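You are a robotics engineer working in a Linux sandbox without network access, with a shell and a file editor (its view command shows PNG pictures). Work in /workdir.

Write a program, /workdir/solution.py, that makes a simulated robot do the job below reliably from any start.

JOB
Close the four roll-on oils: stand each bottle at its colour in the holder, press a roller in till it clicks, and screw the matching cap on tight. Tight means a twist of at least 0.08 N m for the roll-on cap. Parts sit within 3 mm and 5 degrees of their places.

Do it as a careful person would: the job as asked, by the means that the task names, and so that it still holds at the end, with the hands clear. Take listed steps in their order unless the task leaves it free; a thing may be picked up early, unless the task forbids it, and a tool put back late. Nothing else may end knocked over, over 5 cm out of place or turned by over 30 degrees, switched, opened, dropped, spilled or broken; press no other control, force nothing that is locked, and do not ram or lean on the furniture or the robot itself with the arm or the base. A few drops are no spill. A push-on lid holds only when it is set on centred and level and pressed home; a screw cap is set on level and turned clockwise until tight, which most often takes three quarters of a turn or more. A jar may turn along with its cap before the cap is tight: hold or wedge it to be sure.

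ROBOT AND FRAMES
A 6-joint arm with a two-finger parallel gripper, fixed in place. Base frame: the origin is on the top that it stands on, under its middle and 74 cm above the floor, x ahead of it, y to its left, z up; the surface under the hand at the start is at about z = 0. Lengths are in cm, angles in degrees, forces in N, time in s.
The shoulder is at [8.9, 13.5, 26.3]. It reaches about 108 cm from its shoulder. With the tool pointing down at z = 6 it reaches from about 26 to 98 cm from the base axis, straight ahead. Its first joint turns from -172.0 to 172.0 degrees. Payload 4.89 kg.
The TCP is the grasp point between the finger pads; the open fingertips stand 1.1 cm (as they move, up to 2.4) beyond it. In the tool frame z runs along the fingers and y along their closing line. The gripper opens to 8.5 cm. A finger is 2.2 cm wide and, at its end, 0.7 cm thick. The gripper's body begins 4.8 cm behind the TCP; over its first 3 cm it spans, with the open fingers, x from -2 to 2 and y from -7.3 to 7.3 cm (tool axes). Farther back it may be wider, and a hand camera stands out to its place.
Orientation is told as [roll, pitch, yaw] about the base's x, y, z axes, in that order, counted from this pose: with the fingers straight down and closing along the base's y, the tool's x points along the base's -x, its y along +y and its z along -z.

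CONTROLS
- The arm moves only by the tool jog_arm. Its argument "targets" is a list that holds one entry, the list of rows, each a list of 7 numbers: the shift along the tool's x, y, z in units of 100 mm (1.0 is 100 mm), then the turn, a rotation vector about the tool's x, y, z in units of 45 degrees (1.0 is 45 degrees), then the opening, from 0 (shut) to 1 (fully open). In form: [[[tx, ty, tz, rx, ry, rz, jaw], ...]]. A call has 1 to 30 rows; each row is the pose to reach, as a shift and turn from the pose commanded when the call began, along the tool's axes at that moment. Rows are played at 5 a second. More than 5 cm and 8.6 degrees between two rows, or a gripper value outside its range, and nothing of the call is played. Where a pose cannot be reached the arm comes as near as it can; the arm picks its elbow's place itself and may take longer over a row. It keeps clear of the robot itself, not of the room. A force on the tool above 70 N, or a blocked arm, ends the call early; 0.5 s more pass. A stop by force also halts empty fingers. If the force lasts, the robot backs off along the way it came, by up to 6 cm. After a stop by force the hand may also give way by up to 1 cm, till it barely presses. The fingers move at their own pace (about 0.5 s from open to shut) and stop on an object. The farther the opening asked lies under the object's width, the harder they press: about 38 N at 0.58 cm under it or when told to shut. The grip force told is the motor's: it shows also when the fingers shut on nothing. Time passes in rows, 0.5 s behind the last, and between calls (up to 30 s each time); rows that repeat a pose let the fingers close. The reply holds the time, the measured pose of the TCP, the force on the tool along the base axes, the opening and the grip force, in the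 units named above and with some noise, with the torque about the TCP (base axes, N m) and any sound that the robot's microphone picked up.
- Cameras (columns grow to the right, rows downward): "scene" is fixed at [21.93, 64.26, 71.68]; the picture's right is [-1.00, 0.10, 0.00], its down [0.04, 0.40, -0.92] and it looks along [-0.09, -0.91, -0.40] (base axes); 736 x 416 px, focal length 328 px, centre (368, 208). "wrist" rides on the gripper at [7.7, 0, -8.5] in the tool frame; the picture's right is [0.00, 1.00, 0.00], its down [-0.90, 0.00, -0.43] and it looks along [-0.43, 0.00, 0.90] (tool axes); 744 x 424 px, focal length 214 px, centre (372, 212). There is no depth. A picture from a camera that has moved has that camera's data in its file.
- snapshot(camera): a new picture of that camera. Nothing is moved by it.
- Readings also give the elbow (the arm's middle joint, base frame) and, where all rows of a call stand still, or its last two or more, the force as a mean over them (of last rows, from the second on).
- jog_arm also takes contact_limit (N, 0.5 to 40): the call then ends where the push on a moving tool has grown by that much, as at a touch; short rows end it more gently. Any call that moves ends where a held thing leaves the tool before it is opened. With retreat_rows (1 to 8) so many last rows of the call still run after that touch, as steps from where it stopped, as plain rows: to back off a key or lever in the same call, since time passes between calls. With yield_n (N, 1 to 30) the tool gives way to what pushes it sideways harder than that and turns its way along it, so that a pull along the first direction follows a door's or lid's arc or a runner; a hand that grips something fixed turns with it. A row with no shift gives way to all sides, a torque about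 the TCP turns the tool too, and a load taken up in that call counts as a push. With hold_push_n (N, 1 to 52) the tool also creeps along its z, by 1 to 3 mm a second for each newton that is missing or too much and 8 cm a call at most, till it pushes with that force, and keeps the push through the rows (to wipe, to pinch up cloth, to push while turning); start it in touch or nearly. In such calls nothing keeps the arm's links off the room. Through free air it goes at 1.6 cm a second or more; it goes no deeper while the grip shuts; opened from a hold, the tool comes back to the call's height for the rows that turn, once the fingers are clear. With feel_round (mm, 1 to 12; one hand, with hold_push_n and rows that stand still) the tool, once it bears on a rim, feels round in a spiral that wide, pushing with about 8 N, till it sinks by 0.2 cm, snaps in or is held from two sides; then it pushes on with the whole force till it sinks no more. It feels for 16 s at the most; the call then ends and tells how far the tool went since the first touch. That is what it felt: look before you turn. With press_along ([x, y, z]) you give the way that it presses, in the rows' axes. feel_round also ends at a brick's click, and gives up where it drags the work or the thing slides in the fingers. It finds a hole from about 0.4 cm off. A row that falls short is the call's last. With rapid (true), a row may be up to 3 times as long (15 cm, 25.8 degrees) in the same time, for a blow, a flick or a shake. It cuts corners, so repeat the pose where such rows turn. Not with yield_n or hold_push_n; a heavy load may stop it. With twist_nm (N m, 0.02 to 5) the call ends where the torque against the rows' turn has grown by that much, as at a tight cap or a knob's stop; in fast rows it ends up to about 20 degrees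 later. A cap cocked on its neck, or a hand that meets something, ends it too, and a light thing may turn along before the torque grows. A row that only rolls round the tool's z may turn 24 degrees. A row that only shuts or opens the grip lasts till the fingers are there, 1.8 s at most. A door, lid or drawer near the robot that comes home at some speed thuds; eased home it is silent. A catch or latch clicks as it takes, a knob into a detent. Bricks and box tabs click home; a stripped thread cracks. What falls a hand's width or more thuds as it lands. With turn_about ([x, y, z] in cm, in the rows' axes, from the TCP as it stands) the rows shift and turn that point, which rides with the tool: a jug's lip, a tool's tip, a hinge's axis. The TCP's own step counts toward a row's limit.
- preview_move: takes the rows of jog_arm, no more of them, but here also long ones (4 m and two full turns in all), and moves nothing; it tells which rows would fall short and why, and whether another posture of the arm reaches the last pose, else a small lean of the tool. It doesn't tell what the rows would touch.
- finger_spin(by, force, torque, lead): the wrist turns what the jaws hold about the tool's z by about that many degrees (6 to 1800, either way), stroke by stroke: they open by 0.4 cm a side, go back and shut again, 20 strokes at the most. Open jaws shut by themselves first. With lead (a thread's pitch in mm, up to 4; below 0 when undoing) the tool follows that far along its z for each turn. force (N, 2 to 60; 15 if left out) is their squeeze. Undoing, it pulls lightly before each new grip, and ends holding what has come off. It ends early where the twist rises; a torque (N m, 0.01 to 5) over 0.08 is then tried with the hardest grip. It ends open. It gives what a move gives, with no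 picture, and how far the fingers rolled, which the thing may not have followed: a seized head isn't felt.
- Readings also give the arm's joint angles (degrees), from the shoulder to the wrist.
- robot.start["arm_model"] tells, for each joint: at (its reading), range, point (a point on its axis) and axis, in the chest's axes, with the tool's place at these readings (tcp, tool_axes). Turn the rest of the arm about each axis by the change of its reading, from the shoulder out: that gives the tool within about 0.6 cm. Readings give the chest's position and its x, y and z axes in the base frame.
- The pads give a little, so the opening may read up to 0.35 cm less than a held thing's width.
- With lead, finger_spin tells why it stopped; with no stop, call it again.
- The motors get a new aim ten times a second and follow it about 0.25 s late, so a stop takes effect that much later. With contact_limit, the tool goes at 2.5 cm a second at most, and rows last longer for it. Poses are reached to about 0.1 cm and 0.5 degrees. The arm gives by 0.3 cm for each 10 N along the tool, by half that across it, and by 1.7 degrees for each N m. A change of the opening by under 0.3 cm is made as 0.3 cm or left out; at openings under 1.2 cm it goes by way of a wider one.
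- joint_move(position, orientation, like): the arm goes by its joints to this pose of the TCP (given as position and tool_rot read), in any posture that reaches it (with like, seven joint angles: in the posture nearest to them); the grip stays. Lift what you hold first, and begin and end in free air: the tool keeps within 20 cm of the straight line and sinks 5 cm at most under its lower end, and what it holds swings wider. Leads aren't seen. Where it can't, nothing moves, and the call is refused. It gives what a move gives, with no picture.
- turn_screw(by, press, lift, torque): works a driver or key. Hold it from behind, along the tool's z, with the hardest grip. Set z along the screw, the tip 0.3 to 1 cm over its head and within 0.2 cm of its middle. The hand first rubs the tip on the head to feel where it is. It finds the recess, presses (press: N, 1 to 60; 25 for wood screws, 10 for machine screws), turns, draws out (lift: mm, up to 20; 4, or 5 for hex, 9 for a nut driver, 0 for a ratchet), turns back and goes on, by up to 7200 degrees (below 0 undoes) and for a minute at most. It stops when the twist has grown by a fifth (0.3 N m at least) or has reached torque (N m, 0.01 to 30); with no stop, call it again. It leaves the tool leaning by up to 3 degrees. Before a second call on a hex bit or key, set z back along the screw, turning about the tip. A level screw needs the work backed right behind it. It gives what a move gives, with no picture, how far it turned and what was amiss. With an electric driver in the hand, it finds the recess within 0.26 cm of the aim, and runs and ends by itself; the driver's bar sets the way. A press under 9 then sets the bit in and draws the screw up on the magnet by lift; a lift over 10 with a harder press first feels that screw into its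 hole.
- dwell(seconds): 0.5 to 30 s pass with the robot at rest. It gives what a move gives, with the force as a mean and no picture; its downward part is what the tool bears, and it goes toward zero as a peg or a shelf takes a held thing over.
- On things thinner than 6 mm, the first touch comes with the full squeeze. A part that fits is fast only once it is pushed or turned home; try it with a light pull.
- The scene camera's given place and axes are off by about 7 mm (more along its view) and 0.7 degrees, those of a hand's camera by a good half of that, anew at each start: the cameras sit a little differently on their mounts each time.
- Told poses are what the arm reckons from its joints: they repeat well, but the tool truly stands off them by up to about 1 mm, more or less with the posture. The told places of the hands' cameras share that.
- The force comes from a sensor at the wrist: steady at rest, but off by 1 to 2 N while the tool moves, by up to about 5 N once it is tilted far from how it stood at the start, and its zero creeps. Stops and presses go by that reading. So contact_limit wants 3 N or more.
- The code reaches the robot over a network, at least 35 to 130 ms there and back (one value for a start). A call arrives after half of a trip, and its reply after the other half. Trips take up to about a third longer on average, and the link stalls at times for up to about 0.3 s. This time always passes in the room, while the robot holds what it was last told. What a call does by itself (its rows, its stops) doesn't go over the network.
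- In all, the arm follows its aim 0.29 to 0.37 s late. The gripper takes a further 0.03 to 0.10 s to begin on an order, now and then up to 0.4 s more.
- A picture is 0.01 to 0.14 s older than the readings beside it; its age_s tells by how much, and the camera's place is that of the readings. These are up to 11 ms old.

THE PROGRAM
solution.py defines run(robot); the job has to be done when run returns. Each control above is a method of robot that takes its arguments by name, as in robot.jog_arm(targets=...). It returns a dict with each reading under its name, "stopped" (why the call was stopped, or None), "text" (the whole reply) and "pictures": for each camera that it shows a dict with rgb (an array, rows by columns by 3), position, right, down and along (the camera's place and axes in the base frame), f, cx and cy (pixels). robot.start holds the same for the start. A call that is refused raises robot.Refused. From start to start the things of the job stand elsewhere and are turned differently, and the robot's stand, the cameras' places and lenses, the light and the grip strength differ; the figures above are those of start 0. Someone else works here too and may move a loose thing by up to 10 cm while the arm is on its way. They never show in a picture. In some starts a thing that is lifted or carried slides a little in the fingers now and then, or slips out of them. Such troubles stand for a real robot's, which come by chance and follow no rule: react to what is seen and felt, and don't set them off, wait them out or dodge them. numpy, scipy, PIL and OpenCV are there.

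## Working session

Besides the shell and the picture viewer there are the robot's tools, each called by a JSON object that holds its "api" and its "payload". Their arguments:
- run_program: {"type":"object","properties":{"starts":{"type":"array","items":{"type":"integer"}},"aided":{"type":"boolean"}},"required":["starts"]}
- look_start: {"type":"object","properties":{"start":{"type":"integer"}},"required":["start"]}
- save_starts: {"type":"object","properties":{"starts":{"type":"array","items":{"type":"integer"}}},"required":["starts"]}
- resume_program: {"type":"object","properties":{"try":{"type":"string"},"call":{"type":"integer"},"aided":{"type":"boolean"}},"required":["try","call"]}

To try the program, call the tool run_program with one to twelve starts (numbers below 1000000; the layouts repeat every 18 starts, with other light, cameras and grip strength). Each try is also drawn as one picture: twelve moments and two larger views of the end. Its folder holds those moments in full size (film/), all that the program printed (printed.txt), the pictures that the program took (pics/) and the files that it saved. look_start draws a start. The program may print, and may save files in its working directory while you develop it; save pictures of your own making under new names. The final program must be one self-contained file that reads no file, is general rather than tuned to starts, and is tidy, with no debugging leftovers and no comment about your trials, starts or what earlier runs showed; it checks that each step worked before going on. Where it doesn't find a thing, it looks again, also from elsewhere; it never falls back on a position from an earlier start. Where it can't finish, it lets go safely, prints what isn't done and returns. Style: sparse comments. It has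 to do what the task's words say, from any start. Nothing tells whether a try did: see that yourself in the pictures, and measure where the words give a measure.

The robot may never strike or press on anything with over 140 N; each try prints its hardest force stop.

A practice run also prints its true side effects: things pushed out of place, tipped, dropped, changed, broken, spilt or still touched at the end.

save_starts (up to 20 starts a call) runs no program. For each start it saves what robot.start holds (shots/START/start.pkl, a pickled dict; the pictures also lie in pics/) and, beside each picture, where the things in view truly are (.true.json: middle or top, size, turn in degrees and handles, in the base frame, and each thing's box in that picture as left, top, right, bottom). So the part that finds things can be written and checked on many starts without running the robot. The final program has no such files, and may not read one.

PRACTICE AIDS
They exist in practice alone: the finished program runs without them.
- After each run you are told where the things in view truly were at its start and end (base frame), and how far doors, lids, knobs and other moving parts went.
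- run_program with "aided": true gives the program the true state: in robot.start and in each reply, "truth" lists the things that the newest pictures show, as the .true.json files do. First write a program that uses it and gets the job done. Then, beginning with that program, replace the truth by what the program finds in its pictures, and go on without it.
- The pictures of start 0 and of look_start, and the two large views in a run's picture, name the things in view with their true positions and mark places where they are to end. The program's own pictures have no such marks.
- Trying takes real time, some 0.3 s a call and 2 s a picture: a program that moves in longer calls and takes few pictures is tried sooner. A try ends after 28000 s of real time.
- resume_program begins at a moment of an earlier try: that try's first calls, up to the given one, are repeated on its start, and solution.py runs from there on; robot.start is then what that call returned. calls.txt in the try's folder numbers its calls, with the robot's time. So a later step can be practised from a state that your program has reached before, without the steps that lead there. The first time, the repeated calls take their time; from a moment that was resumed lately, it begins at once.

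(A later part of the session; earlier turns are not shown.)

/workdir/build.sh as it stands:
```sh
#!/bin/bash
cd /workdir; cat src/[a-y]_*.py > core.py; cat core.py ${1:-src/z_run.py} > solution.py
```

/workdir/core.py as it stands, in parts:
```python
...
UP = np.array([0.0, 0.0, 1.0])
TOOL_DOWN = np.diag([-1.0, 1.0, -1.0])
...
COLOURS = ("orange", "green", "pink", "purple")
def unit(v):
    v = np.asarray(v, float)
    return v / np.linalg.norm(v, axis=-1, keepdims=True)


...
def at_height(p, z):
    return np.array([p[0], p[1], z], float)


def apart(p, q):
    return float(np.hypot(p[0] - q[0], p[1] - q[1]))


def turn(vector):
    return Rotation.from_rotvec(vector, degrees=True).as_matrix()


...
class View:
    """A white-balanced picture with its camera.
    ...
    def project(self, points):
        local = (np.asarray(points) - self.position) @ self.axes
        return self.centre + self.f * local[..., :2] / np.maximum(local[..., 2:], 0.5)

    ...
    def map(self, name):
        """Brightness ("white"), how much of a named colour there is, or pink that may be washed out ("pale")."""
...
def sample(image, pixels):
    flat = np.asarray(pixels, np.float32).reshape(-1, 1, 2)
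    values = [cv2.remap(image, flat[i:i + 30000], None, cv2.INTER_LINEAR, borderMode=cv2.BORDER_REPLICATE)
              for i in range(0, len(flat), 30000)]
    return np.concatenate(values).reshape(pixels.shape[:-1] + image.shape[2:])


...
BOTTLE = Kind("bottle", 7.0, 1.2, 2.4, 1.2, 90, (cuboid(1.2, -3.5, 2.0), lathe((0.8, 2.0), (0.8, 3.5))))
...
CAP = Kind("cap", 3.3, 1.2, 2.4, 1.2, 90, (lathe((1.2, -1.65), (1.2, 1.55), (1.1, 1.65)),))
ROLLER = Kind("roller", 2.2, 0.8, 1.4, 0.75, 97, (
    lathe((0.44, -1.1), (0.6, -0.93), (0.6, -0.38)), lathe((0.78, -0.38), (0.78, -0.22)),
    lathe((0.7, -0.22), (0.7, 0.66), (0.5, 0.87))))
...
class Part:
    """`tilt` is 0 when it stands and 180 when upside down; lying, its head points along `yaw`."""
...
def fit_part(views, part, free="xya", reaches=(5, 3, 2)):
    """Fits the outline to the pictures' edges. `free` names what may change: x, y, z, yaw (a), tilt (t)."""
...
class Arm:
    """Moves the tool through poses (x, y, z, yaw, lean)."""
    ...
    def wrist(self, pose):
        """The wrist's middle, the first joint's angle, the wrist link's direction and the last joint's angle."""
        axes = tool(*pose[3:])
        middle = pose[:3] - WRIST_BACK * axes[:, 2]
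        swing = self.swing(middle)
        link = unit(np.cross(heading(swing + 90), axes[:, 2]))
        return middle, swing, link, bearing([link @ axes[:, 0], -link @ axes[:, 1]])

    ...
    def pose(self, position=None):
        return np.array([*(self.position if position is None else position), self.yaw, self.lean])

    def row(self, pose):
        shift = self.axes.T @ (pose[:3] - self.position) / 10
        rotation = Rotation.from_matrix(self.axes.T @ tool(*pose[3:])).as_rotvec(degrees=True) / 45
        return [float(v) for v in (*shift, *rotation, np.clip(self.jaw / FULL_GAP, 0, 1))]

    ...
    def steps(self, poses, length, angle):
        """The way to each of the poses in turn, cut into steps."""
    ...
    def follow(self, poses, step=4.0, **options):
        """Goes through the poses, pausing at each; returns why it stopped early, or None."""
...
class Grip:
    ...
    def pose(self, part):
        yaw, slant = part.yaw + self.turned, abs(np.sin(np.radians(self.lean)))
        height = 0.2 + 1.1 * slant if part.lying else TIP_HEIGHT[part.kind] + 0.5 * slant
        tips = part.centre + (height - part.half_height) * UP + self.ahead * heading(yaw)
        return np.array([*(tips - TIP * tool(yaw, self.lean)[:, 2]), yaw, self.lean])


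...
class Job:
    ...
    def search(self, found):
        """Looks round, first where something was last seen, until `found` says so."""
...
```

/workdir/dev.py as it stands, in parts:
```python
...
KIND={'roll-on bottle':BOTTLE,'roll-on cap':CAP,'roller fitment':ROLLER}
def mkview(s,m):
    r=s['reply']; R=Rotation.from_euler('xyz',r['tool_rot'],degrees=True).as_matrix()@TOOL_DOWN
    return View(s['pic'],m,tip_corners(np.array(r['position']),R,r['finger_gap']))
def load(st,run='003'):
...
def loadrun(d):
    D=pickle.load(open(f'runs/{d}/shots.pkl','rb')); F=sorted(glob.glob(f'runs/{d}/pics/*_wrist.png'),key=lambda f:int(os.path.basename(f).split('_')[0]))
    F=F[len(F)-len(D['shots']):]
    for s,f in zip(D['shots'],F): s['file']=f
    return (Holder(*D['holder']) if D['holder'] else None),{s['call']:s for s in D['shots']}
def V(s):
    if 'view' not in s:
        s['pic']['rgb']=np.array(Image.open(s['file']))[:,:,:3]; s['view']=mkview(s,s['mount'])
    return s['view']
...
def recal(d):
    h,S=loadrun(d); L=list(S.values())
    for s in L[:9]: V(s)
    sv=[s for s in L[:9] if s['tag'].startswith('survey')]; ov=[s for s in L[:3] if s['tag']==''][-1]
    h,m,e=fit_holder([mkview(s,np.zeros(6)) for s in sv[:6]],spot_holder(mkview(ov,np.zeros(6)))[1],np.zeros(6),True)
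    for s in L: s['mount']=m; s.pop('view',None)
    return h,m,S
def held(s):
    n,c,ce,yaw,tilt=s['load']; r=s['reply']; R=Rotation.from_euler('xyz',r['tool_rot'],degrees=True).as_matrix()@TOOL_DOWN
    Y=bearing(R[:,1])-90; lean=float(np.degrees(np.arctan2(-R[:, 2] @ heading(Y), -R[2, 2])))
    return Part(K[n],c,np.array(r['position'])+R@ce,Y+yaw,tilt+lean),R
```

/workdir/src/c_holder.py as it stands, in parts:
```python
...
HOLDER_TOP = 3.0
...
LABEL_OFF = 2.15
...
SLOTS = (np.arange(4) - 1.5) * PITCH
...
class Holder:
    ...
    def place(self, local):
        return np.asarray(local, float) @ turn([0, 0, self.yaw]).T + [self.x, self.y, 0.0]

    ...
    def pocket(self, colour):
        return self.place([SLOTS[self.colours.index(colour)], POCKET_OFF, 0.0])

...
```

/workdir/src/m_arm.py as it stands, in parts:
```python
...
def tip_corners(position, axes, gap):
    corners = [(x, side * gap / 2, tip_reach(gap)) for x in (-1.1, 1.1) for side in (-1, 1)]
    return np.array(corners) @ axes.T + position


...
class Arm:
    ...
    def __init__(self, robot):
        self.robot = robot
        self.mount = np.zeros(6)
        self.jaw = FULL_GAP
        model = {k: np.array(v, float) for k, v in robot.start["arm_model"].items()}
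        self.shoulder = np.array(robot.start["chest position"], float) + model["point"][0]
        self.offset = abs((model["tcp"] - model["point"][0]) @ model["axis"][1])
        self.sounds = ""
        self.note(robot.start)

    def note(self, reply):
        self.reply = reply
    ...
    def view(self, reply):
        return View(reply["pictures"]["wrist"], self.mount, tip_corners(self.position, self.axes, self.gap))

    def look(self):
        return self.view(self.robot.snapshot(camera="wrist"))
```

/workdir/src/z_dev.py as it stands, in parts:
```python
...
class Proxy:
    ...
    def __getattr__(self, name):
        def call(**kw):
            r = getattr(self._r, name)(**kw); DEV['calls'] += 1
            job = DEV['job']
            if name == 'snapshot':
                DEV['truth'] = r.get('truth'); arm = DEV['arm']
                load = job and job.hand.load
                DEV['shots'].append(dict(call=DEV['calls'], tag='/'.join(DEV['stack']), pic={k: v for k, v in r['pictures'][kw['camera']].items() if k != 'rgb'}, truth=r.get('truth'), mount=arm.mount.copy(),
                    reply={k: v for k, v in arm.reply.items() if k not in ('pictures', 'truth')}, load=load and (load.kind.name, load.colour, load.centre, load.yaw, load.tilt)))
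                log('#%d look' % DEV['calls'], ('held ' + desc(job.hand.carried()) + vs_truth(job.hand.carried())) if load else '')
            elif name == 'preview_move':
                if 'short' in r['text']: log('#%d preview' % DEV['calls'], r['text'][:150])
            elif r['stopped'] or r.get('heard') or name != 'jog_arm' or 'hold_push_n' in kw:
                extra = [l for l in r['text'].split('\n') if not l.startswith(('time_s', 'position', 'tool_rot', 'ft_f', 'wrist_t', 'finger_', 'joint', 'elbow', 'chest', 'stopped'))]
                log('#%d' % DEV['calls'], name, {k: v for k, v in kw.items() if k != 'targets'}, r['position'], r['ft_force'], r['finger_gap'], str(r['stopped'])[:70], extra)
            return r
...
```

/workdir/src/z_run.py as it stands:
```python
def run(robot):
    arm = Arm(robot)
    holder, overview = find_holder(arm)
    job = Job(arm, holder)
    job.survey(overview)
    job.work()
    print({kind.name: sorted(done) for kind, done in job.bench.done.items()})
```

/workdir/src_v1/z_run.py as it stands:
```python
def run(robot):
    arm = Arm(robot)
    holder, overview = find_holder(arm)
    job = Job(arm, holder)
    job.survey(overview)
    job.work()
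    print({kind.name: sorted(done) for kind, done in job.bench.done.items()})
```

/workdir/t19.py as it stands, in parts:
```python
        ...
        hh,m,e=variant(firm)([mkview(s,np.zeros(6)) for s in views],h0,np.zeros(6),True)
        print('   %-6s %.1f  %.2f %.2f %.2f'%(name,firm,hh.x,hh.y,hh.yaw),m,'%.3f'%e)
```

```bash
cd /workdir && cat > t21.py <<'E'
from dev import *
import sys,re,core
for d in sys.argv[1:]:
    h,m,S=recal(d); print(d); txt=open(f'runs/{d}/printed.txt').read().split('\n'); cs=list(S)
    for i,c in enumerate(cs):
        s=S[c]
        if 'insert' in s['tag'] and s['load']:
            v=V(s); p,R=held(s); v.tips=None; q=fit_part([v],p,'xy')
            sh=S[cs[i-1]]; vh=V(sh); k=[j for j,l in enumerate(txt) if l.strip().startswith('#%d look'%cs[i-1])][0]
            mm=re.search(r'\[(.*?)\] y(-?\d+)',txt[k+1]); ce=np.array(mm.group(1).split(),float)
            p0=Part(p.kind,p.colour,ce,float(mm.group(2)),0); p1=fit_part([vh],p0); p2=fit_part([vh],p0,'xyza')
            Rh=Rotation.from_euler('xyz',sh['reply']['tool_rot'],degrees=True).as_matrix()@TOOL_DOWN
            print('  %4d %-14s inhand %s  newhover-old %s xyz %s load %s hoverz %.1f yaw %.0f at %s'%(c,p,((q.centre-p.centre)@R)[:2],((p1.centre-ce)@Rh)[:2],(p2.centre-ce)@Rh,s['load'][2],sh['reply']['position'][2],sh['reply']['tool_rot'][2],ce[:2].round()))
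E
python t21.py 010_start0 010_start13 | cut -c1-190; python - <<'E'
import json,glob
d=json.load(open(glob.glob('/workdir/shots/0/pics/*wrist.true.json')[0])); L=d.get('things',d)
for n in ('roll-on cap','roll-on bottle','roller fitment'): print([ (t['size'],t['tilt']) for t in L if t['name']==n][:2])
E
```

```text
010_start0
    39 green bottle   inhand [-0.04 -0.03]  newhover-old [0.   0.03] xyz [-0.09  0.04  0.17] load [0.05 0.   2.48] hoverz 10.6 yaw -37 at [ 55. -16.]
    60 pink bottle    inhand [-0.03 -0.  ]  newhover-old [0.   0.03] xyz [-0.05  0.04  0.11] load [-0.09  0.    2.5 ] hoverz 10.5 yaw -56 at [ 54. -31.]
    83 orange bottle  inhand [-0.14 -0.03]  newhover-old [-0.    0.03] xyz [-0.1   0.04  0.19] load [-0.    0.    2.54] hoverz 10.4 yaw -8 at [ 66. -22.]
   107 purple bottle  inhand [-0.26 -0.02]  newhover-old [0.   0.03] xyz [-0.13  0.04  0.25] load [-0.    0.    2.55] hoverz 10.3 yaw 1 at [ 73. -23.]
   162 roller         inhand [-0.07 -0.01]  newhover-old [-0.    0.04] xyz [ 0.08  0.03 -0.16] load [ 0.08 -0.    2.25] hoverz 6.9 yaw -30 at [ 70. -21.]
   216 roller         inhand [-0.1  -0.03]  newhover-old [-0.    0.03] xyz [ 0.04  0.03 -0.09] load [-0.01 -0.    2.29] hoverz 7.0 yaw -30 at [ 69. -21.]
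   297 roller         inhand [-0.09  0.02]  newhover-old [-0.    0.04] xyz [ 0.05  0.03 -0.1 ] load [-0.02 -0.    2.27] hoverz 7.0 yaw -29 at [ 66. -18.]
   350 roller         inhand [-0.13 -0.02]  newhover-old [-0.    0.03] xyz [ 0.05  0.03 -0.11] load [-0.08  0.    2.35] hoverz 6.9 yaw -30 at [ 69. -21.]
   665 orange cap     inhand [-0.12 -0.02]  newhover-old [-0.01  0.03] xyz [-0.01  0.03 -0.  ] load [-0.01  0.    2.09] hoverz 6.7 yaw -31 at [ 66. -21.]
   694 orange cap     inhand [-0.15 -0.01]  newhover-old [-0.01  0.03] xyz [-0.05  0.03  0.09] load [0.03 0.   2.08] hoverz 6.8 yaw -33 at [ 54. -15.]
   723 orange cap     inhand [-0.12 -0.04]  newhover-old [-0.01  0.03] xyz [-0.06  0.03  0.08] load [-0.01 -0.    2.05] hoverz 6.7 yaw -32 at [ 54. -15.]
   753 orange cap     inhand [-0.14 -0.03]  newhover-old [-0.01  0.03] xyz [-0.06  0.03  0.09] load [ 0.03 -0.    2.07] hoverz 6.8 yaw -32 at [ 54. -15.]
   785 orange cap     inhand [-0.15 -0.02]  newhover-old [-0.    0.03] xyz [-0.05  0.04  0.08] load [-0.04  0.    2.01] hoverz 6.8 yaw -33 at [ 54. -15.]
   835 purple cap     inhand [-0.14 -0.01]  newhover-old [-0.01  0.04] xyz [-0.06  0.04  0.1 ] load [-0.04 -0.    2.07] hoverz 6.7 yaw -31 at [ 66. -21.]
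   983 green cap      inhand [-0.2  -0.02]  newhover-old [-0.    0.04] xyz [-0.06  0.04  0.1 ] load [ 0.03 -0.    2.05] hoverz 6.8 yaw -30 at [ 69. -21.]
010_start13
    33 green bottle   inhand [0.11 0.08]  newhover-old [-0.    0.06] xyz [-0.08  0.06  0.16] load [0.02 0.   2.52] hoverz 10.6 yaw -88 at [ 23. -72.]
    57 pink bottle    inhand [0.12 0.08]  newhover-old [-0.01  0.06] xyz [-0.07  0.05  0.11] load [ 0.   -0.    2.57] hoverz 10.4 yaw -80 at [ 11. -67.]
    81 orange bottle  inhand [0.36 0.11]  newhover-old [-0.    0.06] xyz [-0.13  0.06  0.24] load [-0.04 -0.    2.52] hoverz 10.6 yaw -75 at [ 14. -80.]
   108 purple bottle  inhand [-0.35  0.01]  newhover-old [0.   0.06] xyz [-0.1   0.05  0.2 ] load [ 0.01 -0.    2.54] hoverz 10.4 yaw -44 at [ 35. -67.]
   133 purple bottle  inhand [0.07 0.08]  newhover-old [-0.    0.05] xyz [-0.12  0.03  0.26] load [-0.03 -0.    2.53] hoverz 10.5 yaw -97 at [ 12. -58.]
   185 roller         inhand [0.11 0.12]  newhover-old [-0.01  0.06] xyz [ 0.14  0.08 -0.29] load [-0.03  0.    2.28] hoverz 6.9 yaw -81 at [ 30. -65.]
   239 roller         inhand [0.1  0.08]  newhover-old [-0.01  0.06] xyz [ 0.14  0.07 -0.27] load [ 0.02 -0.    2.31] hoverz 6.9 yaw -80 at [ 30. -66.]
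   293 roller         inhand [0.15 0.08]  newhover-old [-0.01  0.06] xyz [ 0.13  0.07 -0.27] load [0.08 0.   2.29] hoverz 6.9 yaw -81 at [ 30. -65.]
   365 roller         inhand [0.15 0.07]  newhover-old [-0.01  0.06] xyz [ 0.13  0.08 -0.27] load [ 0.02 -0.    2.33] hoverz 6.9 yaw -78 at [ 33. -65.]
   415 orange cap     inhand [0.06 0.05]  newhover-old [-0.    0.06] xyz [-0.06  0.05  0.1 ] load [-0.05 -0.    2.12] hoverz 6.7 yaw -75 at [ 34. -53.]
   471 purple cap     inhand [0.13 0.04]  newhover-old [-0.01  0.06] xyz [-0.1   0.05  0.15] load [ 0.01 -0.    2.05] hoverz 6.7 yaw -76 at [ 33. -54.]
   526 pink cap       inhand [0.09 0.05]  newhover-old [-0.    0.06] xyz [-0.02  0.06  0.04] load [ 0.02 -0.    2.11] hoverz 6.7 yaw -70 at [ 39. -51.]
   626 green cap      inhand [0.09 0.07]  newhover-old [-0.01  0.06] xyz [-0.1   0.05  0.15] load [-0.01  0.    2.07] hoverz 6.7 yaw -67 at [ 37. -39.]
[([2.4, 2.4, 3.3], 90), ([2.4, 2.4, 3.3], 90)]
[([2.4, 2.4, 7.0], 0), ([2.4, 2.4, 7.0], 0)]
[([1.6, 1.6, 2.2], 97), ([1.6, 1.6, 2.2], 97)]
```

```bash
cd /workdir && cat > t22.py <<'E'
from dev import *
import sys
for d in sys.argv[1:]:
    h,S=loadrun(d); print(d)
    for c,s in S.items():
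        if 'insert' in s['tag'] or c<60:
            r=s['reply']; R=Rotation.from_euler('xyz',r['tool_rot'],degrees=True).as_matrix()@TOOL_DOWN
            A=np.column_stack([s['pic'][k] for k in ('right','down','along')])
            print('  ',c,s['tag'][-14:],np.round((np.array(s['pic']['position'])-r['position'])@R,2),np.round(np.degrees(np.arctan2(-(R.T@A)[0,2],(R.T@A)[2,2])),2),s['pic'].get('age_s'))
E
python t22.py 010_start0 | head -22;  python t22.py 010_start13 | grep insert | head -8
```

```text
010_start0
   4  [ 7.63 -0.1  -8.37] 25.62 0.046
   7 survey/look_at [ 7.68 -0.15 -8.38] 25.57 0.04
   10 survey/look_at [ 7.62 -0.12 -8.36] 25.56 0.051
   13 survey/look_at [ 7.58 -0.08 -8.37] 25.54 0.035
   16 survey/look_at [ 7.75 -0.13 -8.4 ] 25.53 0.04
   19 survey/look_at [ 7.56 -0.03 -8.36] 25.59 0.035
   22 survey/look_at [ 7.64  0.1  -8.35] 25.42 0.02
   25 survey/look_at [ 7.68 -0.13 -8.38] 25.59 0.048
   28 survey/look_at [ 7.68 -0.13 -8.39] 25.5 0.033
   31 fit/pick/hover [ 7.65 -0.13 -8.39] 25.57 0.045
   39 fit/insert [ 7.55 -0.04 -8.35] 25.5 0.037
   49 fit/inspect [ 7.58 -0.05 -8.36] 25.55 0.022
   52 fit/pick/hover [ 7.61 -0.1  -8.36] 25.56 0.05
   60 fit/insert [ 7.56 -0.03 -8.36] 25.57 0.02
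   83 fit/insert [ 7.56 -0.05 -8.38] 25.54 0.037
   107 fit/insert [ 7.57 -0.04 -8.39] 25.61 0.042
   162 fit/insert [ 7.58 -0.06 -8.38] 25.59 0.051
   216 fit/insert [ 7.55 -0.04 -8.35] 25.6 0.043
   297 fit/insert [ 7.54 -0.   -8.38] 25.52 0.039
   350 fit/insert [ 7.57 -0.04 -8.36] 25.54 0.038
   665 fit/insert [ 7.53 -0.05 -8.36] 25.54 0.046
   33 fit/insert [ 7.7   0.09 -8.37] 25.46 0.025
   57 fit/insert [ 7.73  0.09 -8.41] 25.46 0.042
   81 fit/insert [ 7.72  0.09 -8.38] 25.52 0.032
   108 fit/insert [ 7.71  0.09 -8.39] 25.44 0.019
   133 fit/insert [ 7.73  0.11 -8.4 ] 25.52 0.033
   185 fit/insert [ 7.71  0.09 -8.38] 25.46 0.021
   239 fit/insert [ 7.72  0.11 -8.41] 25.45 0.048
   293 fit/insert [ 7.74  0.08 -8.4 ] 25.45 0.039
```

```bash
cd /workdir && cat > t23.py <<'E'
from dev import *
import sys
for d in sys.argv[1:]:
    h,S=loadrun(d); A=[];B=[];P=[];A2=[]
    for c,s in S.items():
        r=s['reply']; R=Rotation.from_euler('xyz',r['tool_rot'],degrees=True).as_matrix()@TOOL_DOWN
        p=np.array(r['position']); A.append(np.hstack([R,np.eye(3)])); B.append(np.array(s['pic']['position'])-p)
        q=(p-[h.x,h.y,10])/20; A2.append(np.hstack([R,np.eye(3),np.kron(np.eye(3),q)]))
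    for M in (A,A2):
        x=np.linalg.lstsq(np.vstack(M),np.concatenate(B),rcond=None)[0]; e=(np.vstack(M)@x-np.concatenate(B)).reshape(-1,3)
        print(d,x,'rms',e.std(0).round(3))
s=list(S.values())[5]; print({k:v for k,v in s['pic'].items()}, s['reply']['position'])
E
python t23.py 010_start0 010_start13 010_start3 010_start4 010_start14 010_start1; cat runs/010_start0/pics/00[0-3]*wrist.json | head -c 900
```

```text
010_start0 [ 7.68  0.   -8.45 -0.05 -0.12 -0.08] rms [0.01 0.02 0.02]
010_start0 [ 7.68  0.   -8.45 -0.05 -0.12 -0.09 -0.   -0.    0.01 -0.   -0.01 -0.    0.    0.    0.01] rms [0.01 0.02 0.02]
010_start13 [ 7.68  0.   -8.45  0.04 -0.09 -0.06] rms [0.02 0.01 0.02]
010_start13 [ 7.68  0.   -8.45  0.04 -0.09 -0.06 -0.01  0.   -0.    0.   -0.01 -0.    0.    0.01  0.01] rms [0.02 0.01 0.02]
010_start3 [ 7.69 -0.   -8.46  0.08  0.07 -0.07] rms [0.02 0.02 0.01]
010_start3 [ 7.69  0.   -8.46  0.08  0.07 -0.07 -0.    0.01  0.01 -0.    0.    0.01 -0.    0.    0.01] rms [0.02 0.02 0.01]
010_start4 [ 7.68 -0.   -8.46 -0.09  0.05 -0.06] rms [0.02 0.02 0.02]
010_start4 [ 7.68  0.   -8.45 -0.09  0.05 -0.06 -0.    0.   -0.   -0.01 -0.    0.    0.    0.    0.02] rms [0.02 0.02 0.02]
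010_start14 [ 7.69  0.   -8.46 -0.01 -0.09 -0.06] rms [0.01 0.01 0.02]
010_start14 [ 7.69  0.   -8.46 -0.01 -0.09 -0.06 -0.01 -0.    0.   -0.    0.   -0.   -0.   -0.   -0.01] rms [0.01 0.01 0.02]
010_start1 [ 7.68  0.   -8.77  0.05  0.09 -0.38] rms [0.02 0.02 0.02]
010_start1 [ 7.68  0.01 -8.65  0.05  0.09 -0.25 -0.    0.01 -0.02 -0.   -0.01 -0.   -0.    0.   -0.02] rms [0.02 0.02 0.02]
{'position': array([ 39.95, -24.55,  19.97]), 'right': array([ 1.  , -0.01,  0.  ]), 'down': array([-0.01, -0.9 ,  0.43]), 'along': array([-0.  , -0.43, -0.9 ]), 'f': 213.7, 'cx': 372.0, 'cy': 212.0, 'age_s': 0.047} [39.89, -32.32, 11.56]
{"position": [44.57, 3.71, 42.19], "right": [0.0011, 1.0, -0.0008], "down": [0.9023, -0.0006, 0.4311], "along": [0.4311, -0.0011, -0.9023], "f": 213.7, "cx": 372.0, "cy": 212.0, "age_s": 0.021}
```

```bash
cd /workdir && python - <<'E'
def sub(fn, a, b):
    s=open(fn).read(); assert s.count(a)==1,(fn,a[:50],s.count(a)); open(fn,'w').write(s.replace(a,b))
sub('src/m_arm.py','''        self.note(robot.start)
''','''        self.note(robot.start)
        self.camera = (robot.start["pictures"]["wrist"]["position"] - self.position) @ self.axes
''')
sub('src/m_arm.py','''        return View(reply["pictures"]["wrist"], self.mount, tip_corners(self.position, self.axes, self.gap))
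''','''        """The hand camera's picture, placed by the tool's own reading so that both share their error."""
        picture = dict(reply["pictures"]["wrist"], position=self.position + self.axes @ self.camera)
        return View(picture, self.mount, tip_corners(self.position, self.axes, self.gap))
''')
sub('src/m_arm.py','self.view(self.robot.snapshot(camera="wrist"))','self.view(self.note(self.robot.snapshot(camera="wrist")))')
sub('dev.py',"    return View(s['pic'],m,","    return View(dict(s['pic'],position=r['position']+R@s.get('camera',[7.68,0,-8.45])),m,")
sub('src/z_dev.py',"for k, v in arm.reply.items() if k not in ('pictures', 'truth')}","for k, v in r.items() if k not in ('pictures', 'truth')}, camera=arm.camera")
E
./build.sh src/z_dev.py; cat > t21.py <<'E'
from dev import *
import sys,re,core
for d in sys.argv[1:]:
    h,m,S=recal(d); print(d,'%.2f %.2f %.2f'%(h.x,h.y,h.yaw),m); txt=open(f'runs/{d}/printed.txt').read().split('\n'); cs=list(S); O={}
    for i,c in enumerate(cs):
        s=S[c]
        if 'insert' in s['tag'] and s['load']:
            v=V(s); p,R=held(s); v.tips=None
            sh=S[cs[i-1]]; vh=V(sh); k=[j for j,l in enumerate(txt) if l.strip().startswith('#%d look'%cs[i-1])][0]
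            mm=re.search(r'\[(.*?)\] y(-?\d+)',txt[k+1]); ce=np.array(mm.group(1).split(),float)
            p0=Part(p.kind,p.colour,ce,float(mm.group(2)),0); p1=fit_part([vh],p0)
            Rh=Rotation.from_euler('xyz',sh['reply']['tool_rot'],degrees=True).as_matrix()@TOOL_DOWN
            p=replace(p,centre=p.centre+R[:,0]*((p1.centre-ce)@Rh)[0]); q=fit_part([v],p,'xy')
            T=[t for t in sh['truth'] or [] if KIND.get(t['name']) is p.kind]; t=min(T,key=lambda t:np.linalg.norm(t['centre']-p1.centre))
            O.setdefault(p.kind.name,[]).append([*((q.centre-p.centre)@R)[:2],*((t['centre']-p1.centre)@Rh)[:2]])
    for k,o in O.items(): print('  ',k,'inhand xy, true-hover xy',np.median(o,0),np.std(o,0))
E
python t21.py 010_start0 010_start13 010_start3 010_start4 010_start14
```

```text
010_start0 45.02 -23.51 -0.04 [-0.36  0.33 -0.73  0.18  0.3  -0.39]
   bottle inhand xy, true-hover xy [0.03 0.01 0.03 0.03] [0.06 0.   0.03 0.03]
   roller inhand xy, true-hover xy [-0.01  0.01 -0.01 -0.01] [0.03 0.01 0.04 0.02]
   cap inhand xy, true-hover xy [-0.01  0.01  0.05 -0.02] [0.03 0.01 0.03 0.04]
010_start13 21.47 -50.00 -90.04 [ 0.69  0.33  0.3  -0.38  0.03 -0.5 ]
   bottle inhand xy, true-hover xy [-0.02 -0.01  0.04  0.02] [0.2  0.03 0.05 0.04]
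   roller inhand xy, true-hover xy [ 0.   -0.   -0.02 -0.01] [0.02 0.02 0.01 0.02]
   cap inhand xy, true-hover xy [-0.05 -0.03  0.01  0.04] [0.03 0.01 0.03 0.04]
010_start3 49.97 -28.49 -0.03 [-0.25 -0.18  0.14  0.25  0.46  0.07]
   bottle inhand xy, true-hover xy [-0.06 -0.    0.   -0.01] [0.02 0.01 0.03 0.01]
   roller inhand xy, true-hover xy [-0.05  0.01 -0.02 -0.02] [0.04 0.02 0.02 0.01]
   cap inhand xy, true-hover xy [-0.05 -0.   -0.02  0.01] [0.01 0.   0.03 0.03]
010_start4 45.01 -28.50 0.03 [-0.03  0.3  -0.   -0.31  0.02  0.  ]
   bottle inhand xy, true-hover xy [-0.02  0.02  0.01 -0.  ] [0.03 0.01 0.03 0.02]
   roller inhand xy, true-hover xy [0.02 0.01 0.03 0.02] [0.02 0.03 0.   0.06]
   cap inhand xy, true-hover xy [-0.03  0.    0.04 -0.03] [0.01 0.01 0.01 0.03]
010_start14 54.96 -23.52 0.01 [ 0.01 -0.16  0.11  0.33 -0.35 -0.02]
   bottle inhand xy, true-hover xy [0.   0.04 0.02 0.03] [0.06 0.01 0.05 0.03]
   roller inhand xy, true-hover xy [ 0.02  0.08  0.01 -0.01] [0.04 0.01 0.02 0.02]
   cap inhand xy, true-hover xy [-0.01  0.01  0.01 -0.01] [0.03 0.01 0.02 0.03]
```

```bash
cd /workdir && cat > t24.py <<'E'
from dev import *
import sys
SIDE={BOTTLE:(1.2,3.7,5.5),ROLLER:(0.7,8.0,8.5),CAP:(1.2,8.7,9.3)}
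def meas(v,h,kind,colour):
    foot=h.pocket(colour); toward=unit(at_height(v.position-foot,0)); r,lo,hi=SIDE[kind]
    P=np.array([foot+r*(turn([0,0,a])@toward)+z*UP for a in(-30,-15,0,15,30) for z in np.linspace(lo,hi,4)])
    lab=h.place([[SLOTS[h.colours.index(colour)]+d,LABEL_OFF,HOLDER_TOP] for d in(-1.2,0,1.2)])
    sat=lambda Q:np.median(sample(v.map(colour),v.project(Q))/sample(v.map('white'),v.project(Q)))
    br=lambda Q:np.median(sample(v.map('white'),v.project(Q)))
    return sat(P)/sat(lab),br(P)/br(lab)
R={}
for d in sys.argv[1:]:
    h,m,S=recal(d)
    for c,s in S.items():
        if s['tag'].endswith(('inspect','sits')):
            v=V(s); col=min(COLOURS,key=lambda k:apart(h.pocket(k),s['reply']['position']))
            z=s['reply']['position'][2]; st='bottle' if z<12.5 else 'roller' if z<13.55 else 'cap'
            for k in SIDE: R.setdefault((k.name,st,col),[]).append(meas(v,h,k,col))
            if st=='bottle':
                i=h.colours.index(col)
                for j in(i-1,i+1):
                    if 0<=j<4 and not any(apart(t['centre'],h.pocket(h.colours[j]))<1 for t in s['truth']): R.setdefault(('bottle','empty',h.colours[j]),[]).append(meas(v,h,BOTTLE,h.colours[j]))
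for k in sorted(R): a=np.array(R[k]); print(k,len(a),'sat %.2f..%.2f  bright %.2f..%.2f'%(a[:,0].min(),a[:,0].max(),a[:,1].min(),a[:,1].max()))
E
python t24.py 010_start0 010_start13 010_start3 010_start4 010_start14 006_start0 006_start1
cat > src/z_x.py <<'E'
def run(robot):
    arm = Arm(robot); print(arm.pose(), list(robot.snapshot(camera='wrist')))
    arm.follow([np.array([50, -10, 20, -160., 0])])
    for goal in ([55, -15, 20, 100, 0], [55, -15, 20, 21, 0], [55, -15, 20, 130, 0], [55, -15, 12, 30, 50], [50, -10, 20, 175, 0], [50, -10, 20, -230, 0]):
        goal = np.array(goal, float)
        rows = [arm.row(p) for leg in arm.steps([goal], 12.0, 40.0) for p in leg]
        print(goal, 'plain', robot.preview_move(targets=[rows])['text'][:110])
        last = np.zeros(3)
        for r in rows:
            v = np.array(r[3:6]); last = min(v, v - 8 * v / max(np.linalg.norm(v), 1e-9), key=lambda w: np.linalg.norm(w - last)); r[3:6] = map(float, last)
        print('   unwrapped', robot.preview_move(targets=[rows])['text'][:110])
E
./build.sh src/z_x.py
```

```text
('bottle', 'bottle', 'green') 12 sat 0.95..1.30  bright 0.80..0.88
('bottle', 'bottle', 'orange') 7 sat 1.15..1.31  bright 0.82..0.91
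('bottle', 'bottle', 'pink') 7 sat 1.13..1.34  bright 0.86..0.94
('bottle', 'bottle', 'purple') 12 sat 1.01..1.22  bright 0.78..0.90
('bottle', 'cap', 'green') 5 sat 0.90..1.10  bright 0.86..0.93
('bottle', 'cap', 'orange') 6 sat 1.00..1.21  bright 0.85..0.93
('bottle', 'cap', 'pink') 4 sat 1.05..1.44  bright 0.88..0.95
('bottle', 'cap', 'purple') 7 sat 0.91..1.06  bright 0.83..0.93
('bottle', 'empty', 'green') 3 sat 0.02..0.02  bright 1.04..1.30
('bottle', 'empty', 'orange') 5 sat -0.05..-0.01  bright 0.80..1.06
('bottle', 'empty', 'pink') 9 sat -0.11..-0.03  bright 0.75..0.93
('bottle', 'empty', 'purple') 4 sat 0.02..0.05  bright 1.07..1.20
('bottle', 'roller', 'green') 6 sat 1.02..1.10  bright 0.82..0.91
('bottle', 'roller', 'orange') 6 sat 1.13..1.27  bright 0.86..0.93
('bottle', 'roller', 'pink') 11 sat 1.16..1.32  bright 0.88..0.96
('bottle', 'roller', 'purple') 5 sat 0.91..1.11  bright 0.83..0.91
('cap', 'bottle', 'green') 12 sat 0.15..0.73  bright 0.65..1.75
('cap', 'bottle', 'orange') 7 sat 0.13..0.88  bright 0.75..1.55
('cap', 'bottle', 'pink') 7 sat 0.11..1.19  bright 0.61..1.13
('cap', 'bottle', 'purple') 12 sat 0.15..0.82  bright 0.63..1.48
('cap', 'cap', 'green') 5 sat 0.99..1.10  bright 0.85..0.91
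('cap', 'cap', 'orange') 6 sat 1.03..1.31  bright 0.82..0.91
('cap', 'cap', 'pink') 4 sat 1.09..1.53  bright 0.87..0.95
('cap', 'cap', 'purple') 7 sat 0.97..1.10  bright 0.83..0.90
('cap', 'roller', 'green') 6 sat 0.04..0.07  bright 1.50..1.67
('cap', 'roller', 'orange') 6 sat 0.01..0.10  bright 1.33..1.44
('cap', 'roller', 'pink') 11 sat 0.03..0.13  bright 1.10..1.22
('cap', 'roller', 'purple') 5 sat -0.04..0.07  bright 1.42..1.62
('roller', 'bottle', 'green') 12 sat 0.65..1.54  bright 0.30..0.36
('roller', 'bottle', 'orange') 7 sat 0.90..2.19  bright 0.31..0.39
('roller', 'bottle', 'pink') 7 sat 1.16..2.66  bright 0.36..0.41
('roller', 'bottle', 'purple') 12 sat 0.56..1.44  bright 0.29..0.38
('roller', 'cap', 'green') 5 sat 1.03..1.14  bright 0.87..0.94
('roller', 'cap', 'orange') 6 sat 1.10..1.24  bright 0.84..0.91
('roller', 'cap', 'pink') 4 sat 1.06..1.26  bright 0.87..0.97
('roller', 'cap', 'purple') 7 sat 1.01..1.10  bright 0.86..0.95
('roller', 'roller', 'green') 6 sat 0.03..0.05  bright 1.61..1.80
('roller', 'roller', 'orange') 6 sat -0.03..0.08  bright 1.36..1.45
('roller', 'roller', 'pink') 11 sat -0.09..0.06  bright 1.12..1.21
('roller', 'roller', 'purple') 5 sat -0.05..0.00  bright 1.42..1.67
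```

{"api": "run_program", "payload": {"starts": [0], "aided": true}}

```text
start 0: the program ran to its end; ended at 6 s after 14 calls; force stops 0; side effects: none; picture: runs/011_start0/film.png
truly, at the start (base frame, cm): roll-on bottle middle [73.0, -23.1, 3.5], turned 2.0 degrees; roll-on bottle middle [54.5, -30.7, 3.5], turned -56.0 degrees; roll-on bottle middle [55.4, -15.6, 3.5], turned -126.0 degrees; roll-on bottle middle [65.9, -22.0, 3.5], turned -7.0 degrees; roller fitment middle [32.0, -17.0, 0.7], turned -9.0 degrees; roll-on cap middle [40.7, -8.4, 1.2], turned -151.0 degrees; roller fitment middle [40.9, -3.0, 0.7], turned 172.0 degrees; roll-on cap middle [55.0, -7.1, 1.2], turned 79.0 degrees; roller fitment middle [34.6, -4.3, 0.7], turned 115.0 degrees; roll-on cap middle [48.5, -14.8, 1.2], turned 72.0 degrees; roller fitment middle [37.7, -34.8, 0.8], turned -119.0 degrees; roll-on cap middle [46.9, -4.4, 1.2], turned -180.0 degrees
truly, at the end (base frame, cm): roll-on bottle middle [73.0, -23.1, 3.5], turned 2.0 degrees; roll-on bottle middle [54.5, -30.7, 3.5], turned -56.0 degrees; roll-on bottle middle [55.4, -15.6, 3.5], turned -126.0 degrees; roll-on bottle middle [65.9, -22.0, 3.5], turned -7.0 degrees; roller fitment middle [32.0, -17.0, 0.7], turned -9.0 degrees; roll-on cap middle [40.7, -8.4, 1.2], turned -151.0 degrees; roller fitment middle [40.9, -3.0, 0.7], turned 172.0 degrees; roll-on cap middle [55.0, -7.1, 1.2], turned 79.0 degrees; roller fitment middle [34.6, -4.3, 0.7], turned 115.0 degrees; roll-on cap middle [48.5, -14.8, 1.2], turned 72.0 degrees; roll-on cap middle [46.9, -4.4, 1.2], turned -180.0 degrees; roller block middle [20.5, -27.0, 0.9], turned 180.0 degrees; roll-on leaflet middle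 [43.5, -49.8, 13.3], turned 180.0 degrees
[52.31  3.83 33.81  0.    0.  ] ['stopped', 'text', 'taken', 'truth', 'pictures']
[ 55. -15.  20. 100.   0.] plain would fall short: row 5, 6, 7 (row 5: joint 6 at its end (1 is at the shoulder); short by 0.4 cm and 127.0 deg
   unwrapped every row is in reach
[ 55. -15.  20.  21.   0.] plain would fall short: row 5 (row 5: joint 6 at its end (1 is at the shoulder); short by 0.6 cm and 131.0 degrees; 
   unwrapped every row is in reach
[ 55. -15.  20. 130.   0.] plain would fall short: row 5, 6, 7, 8 (row 5: joint 6 at its end (1 is at the shoulder); short by 0.4 cm and 132.0 
   unwrapped every row is in reach
[ 55. -15.  12.  30.  50.] plain would fall short: row 5 (row 5: joint 6 at its end (1 is at the shoulder); short by 0.8 cm and 123.0 degrees; 
   unwrapped every row is in reach
[ 50. -10.  20. 175.   0.] plain would fall short: row 5, 6, 7, 8, 9 (row 5: joint 6 at its end (1 is at the shoulder); short by 0.2 cm and 128
   unwrapped would fall short: row 9 (row 9: joint 6 at its end (1 is at the shoulder); short by 0.1 cm and 29.0 degrees; a
[  50.  -10.   20. -230.    0.] plain would fall short: row 2 (row 2: joint 6 at its end (1 is at the shoulder); short by 0.1 cm and 24.0 degrees; a
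   unwrapped would fall short: row 2 (row 2: joint 6 at its end (1 is at the shoulder); short by 0.1 cm and 24.0 degrees; a
```

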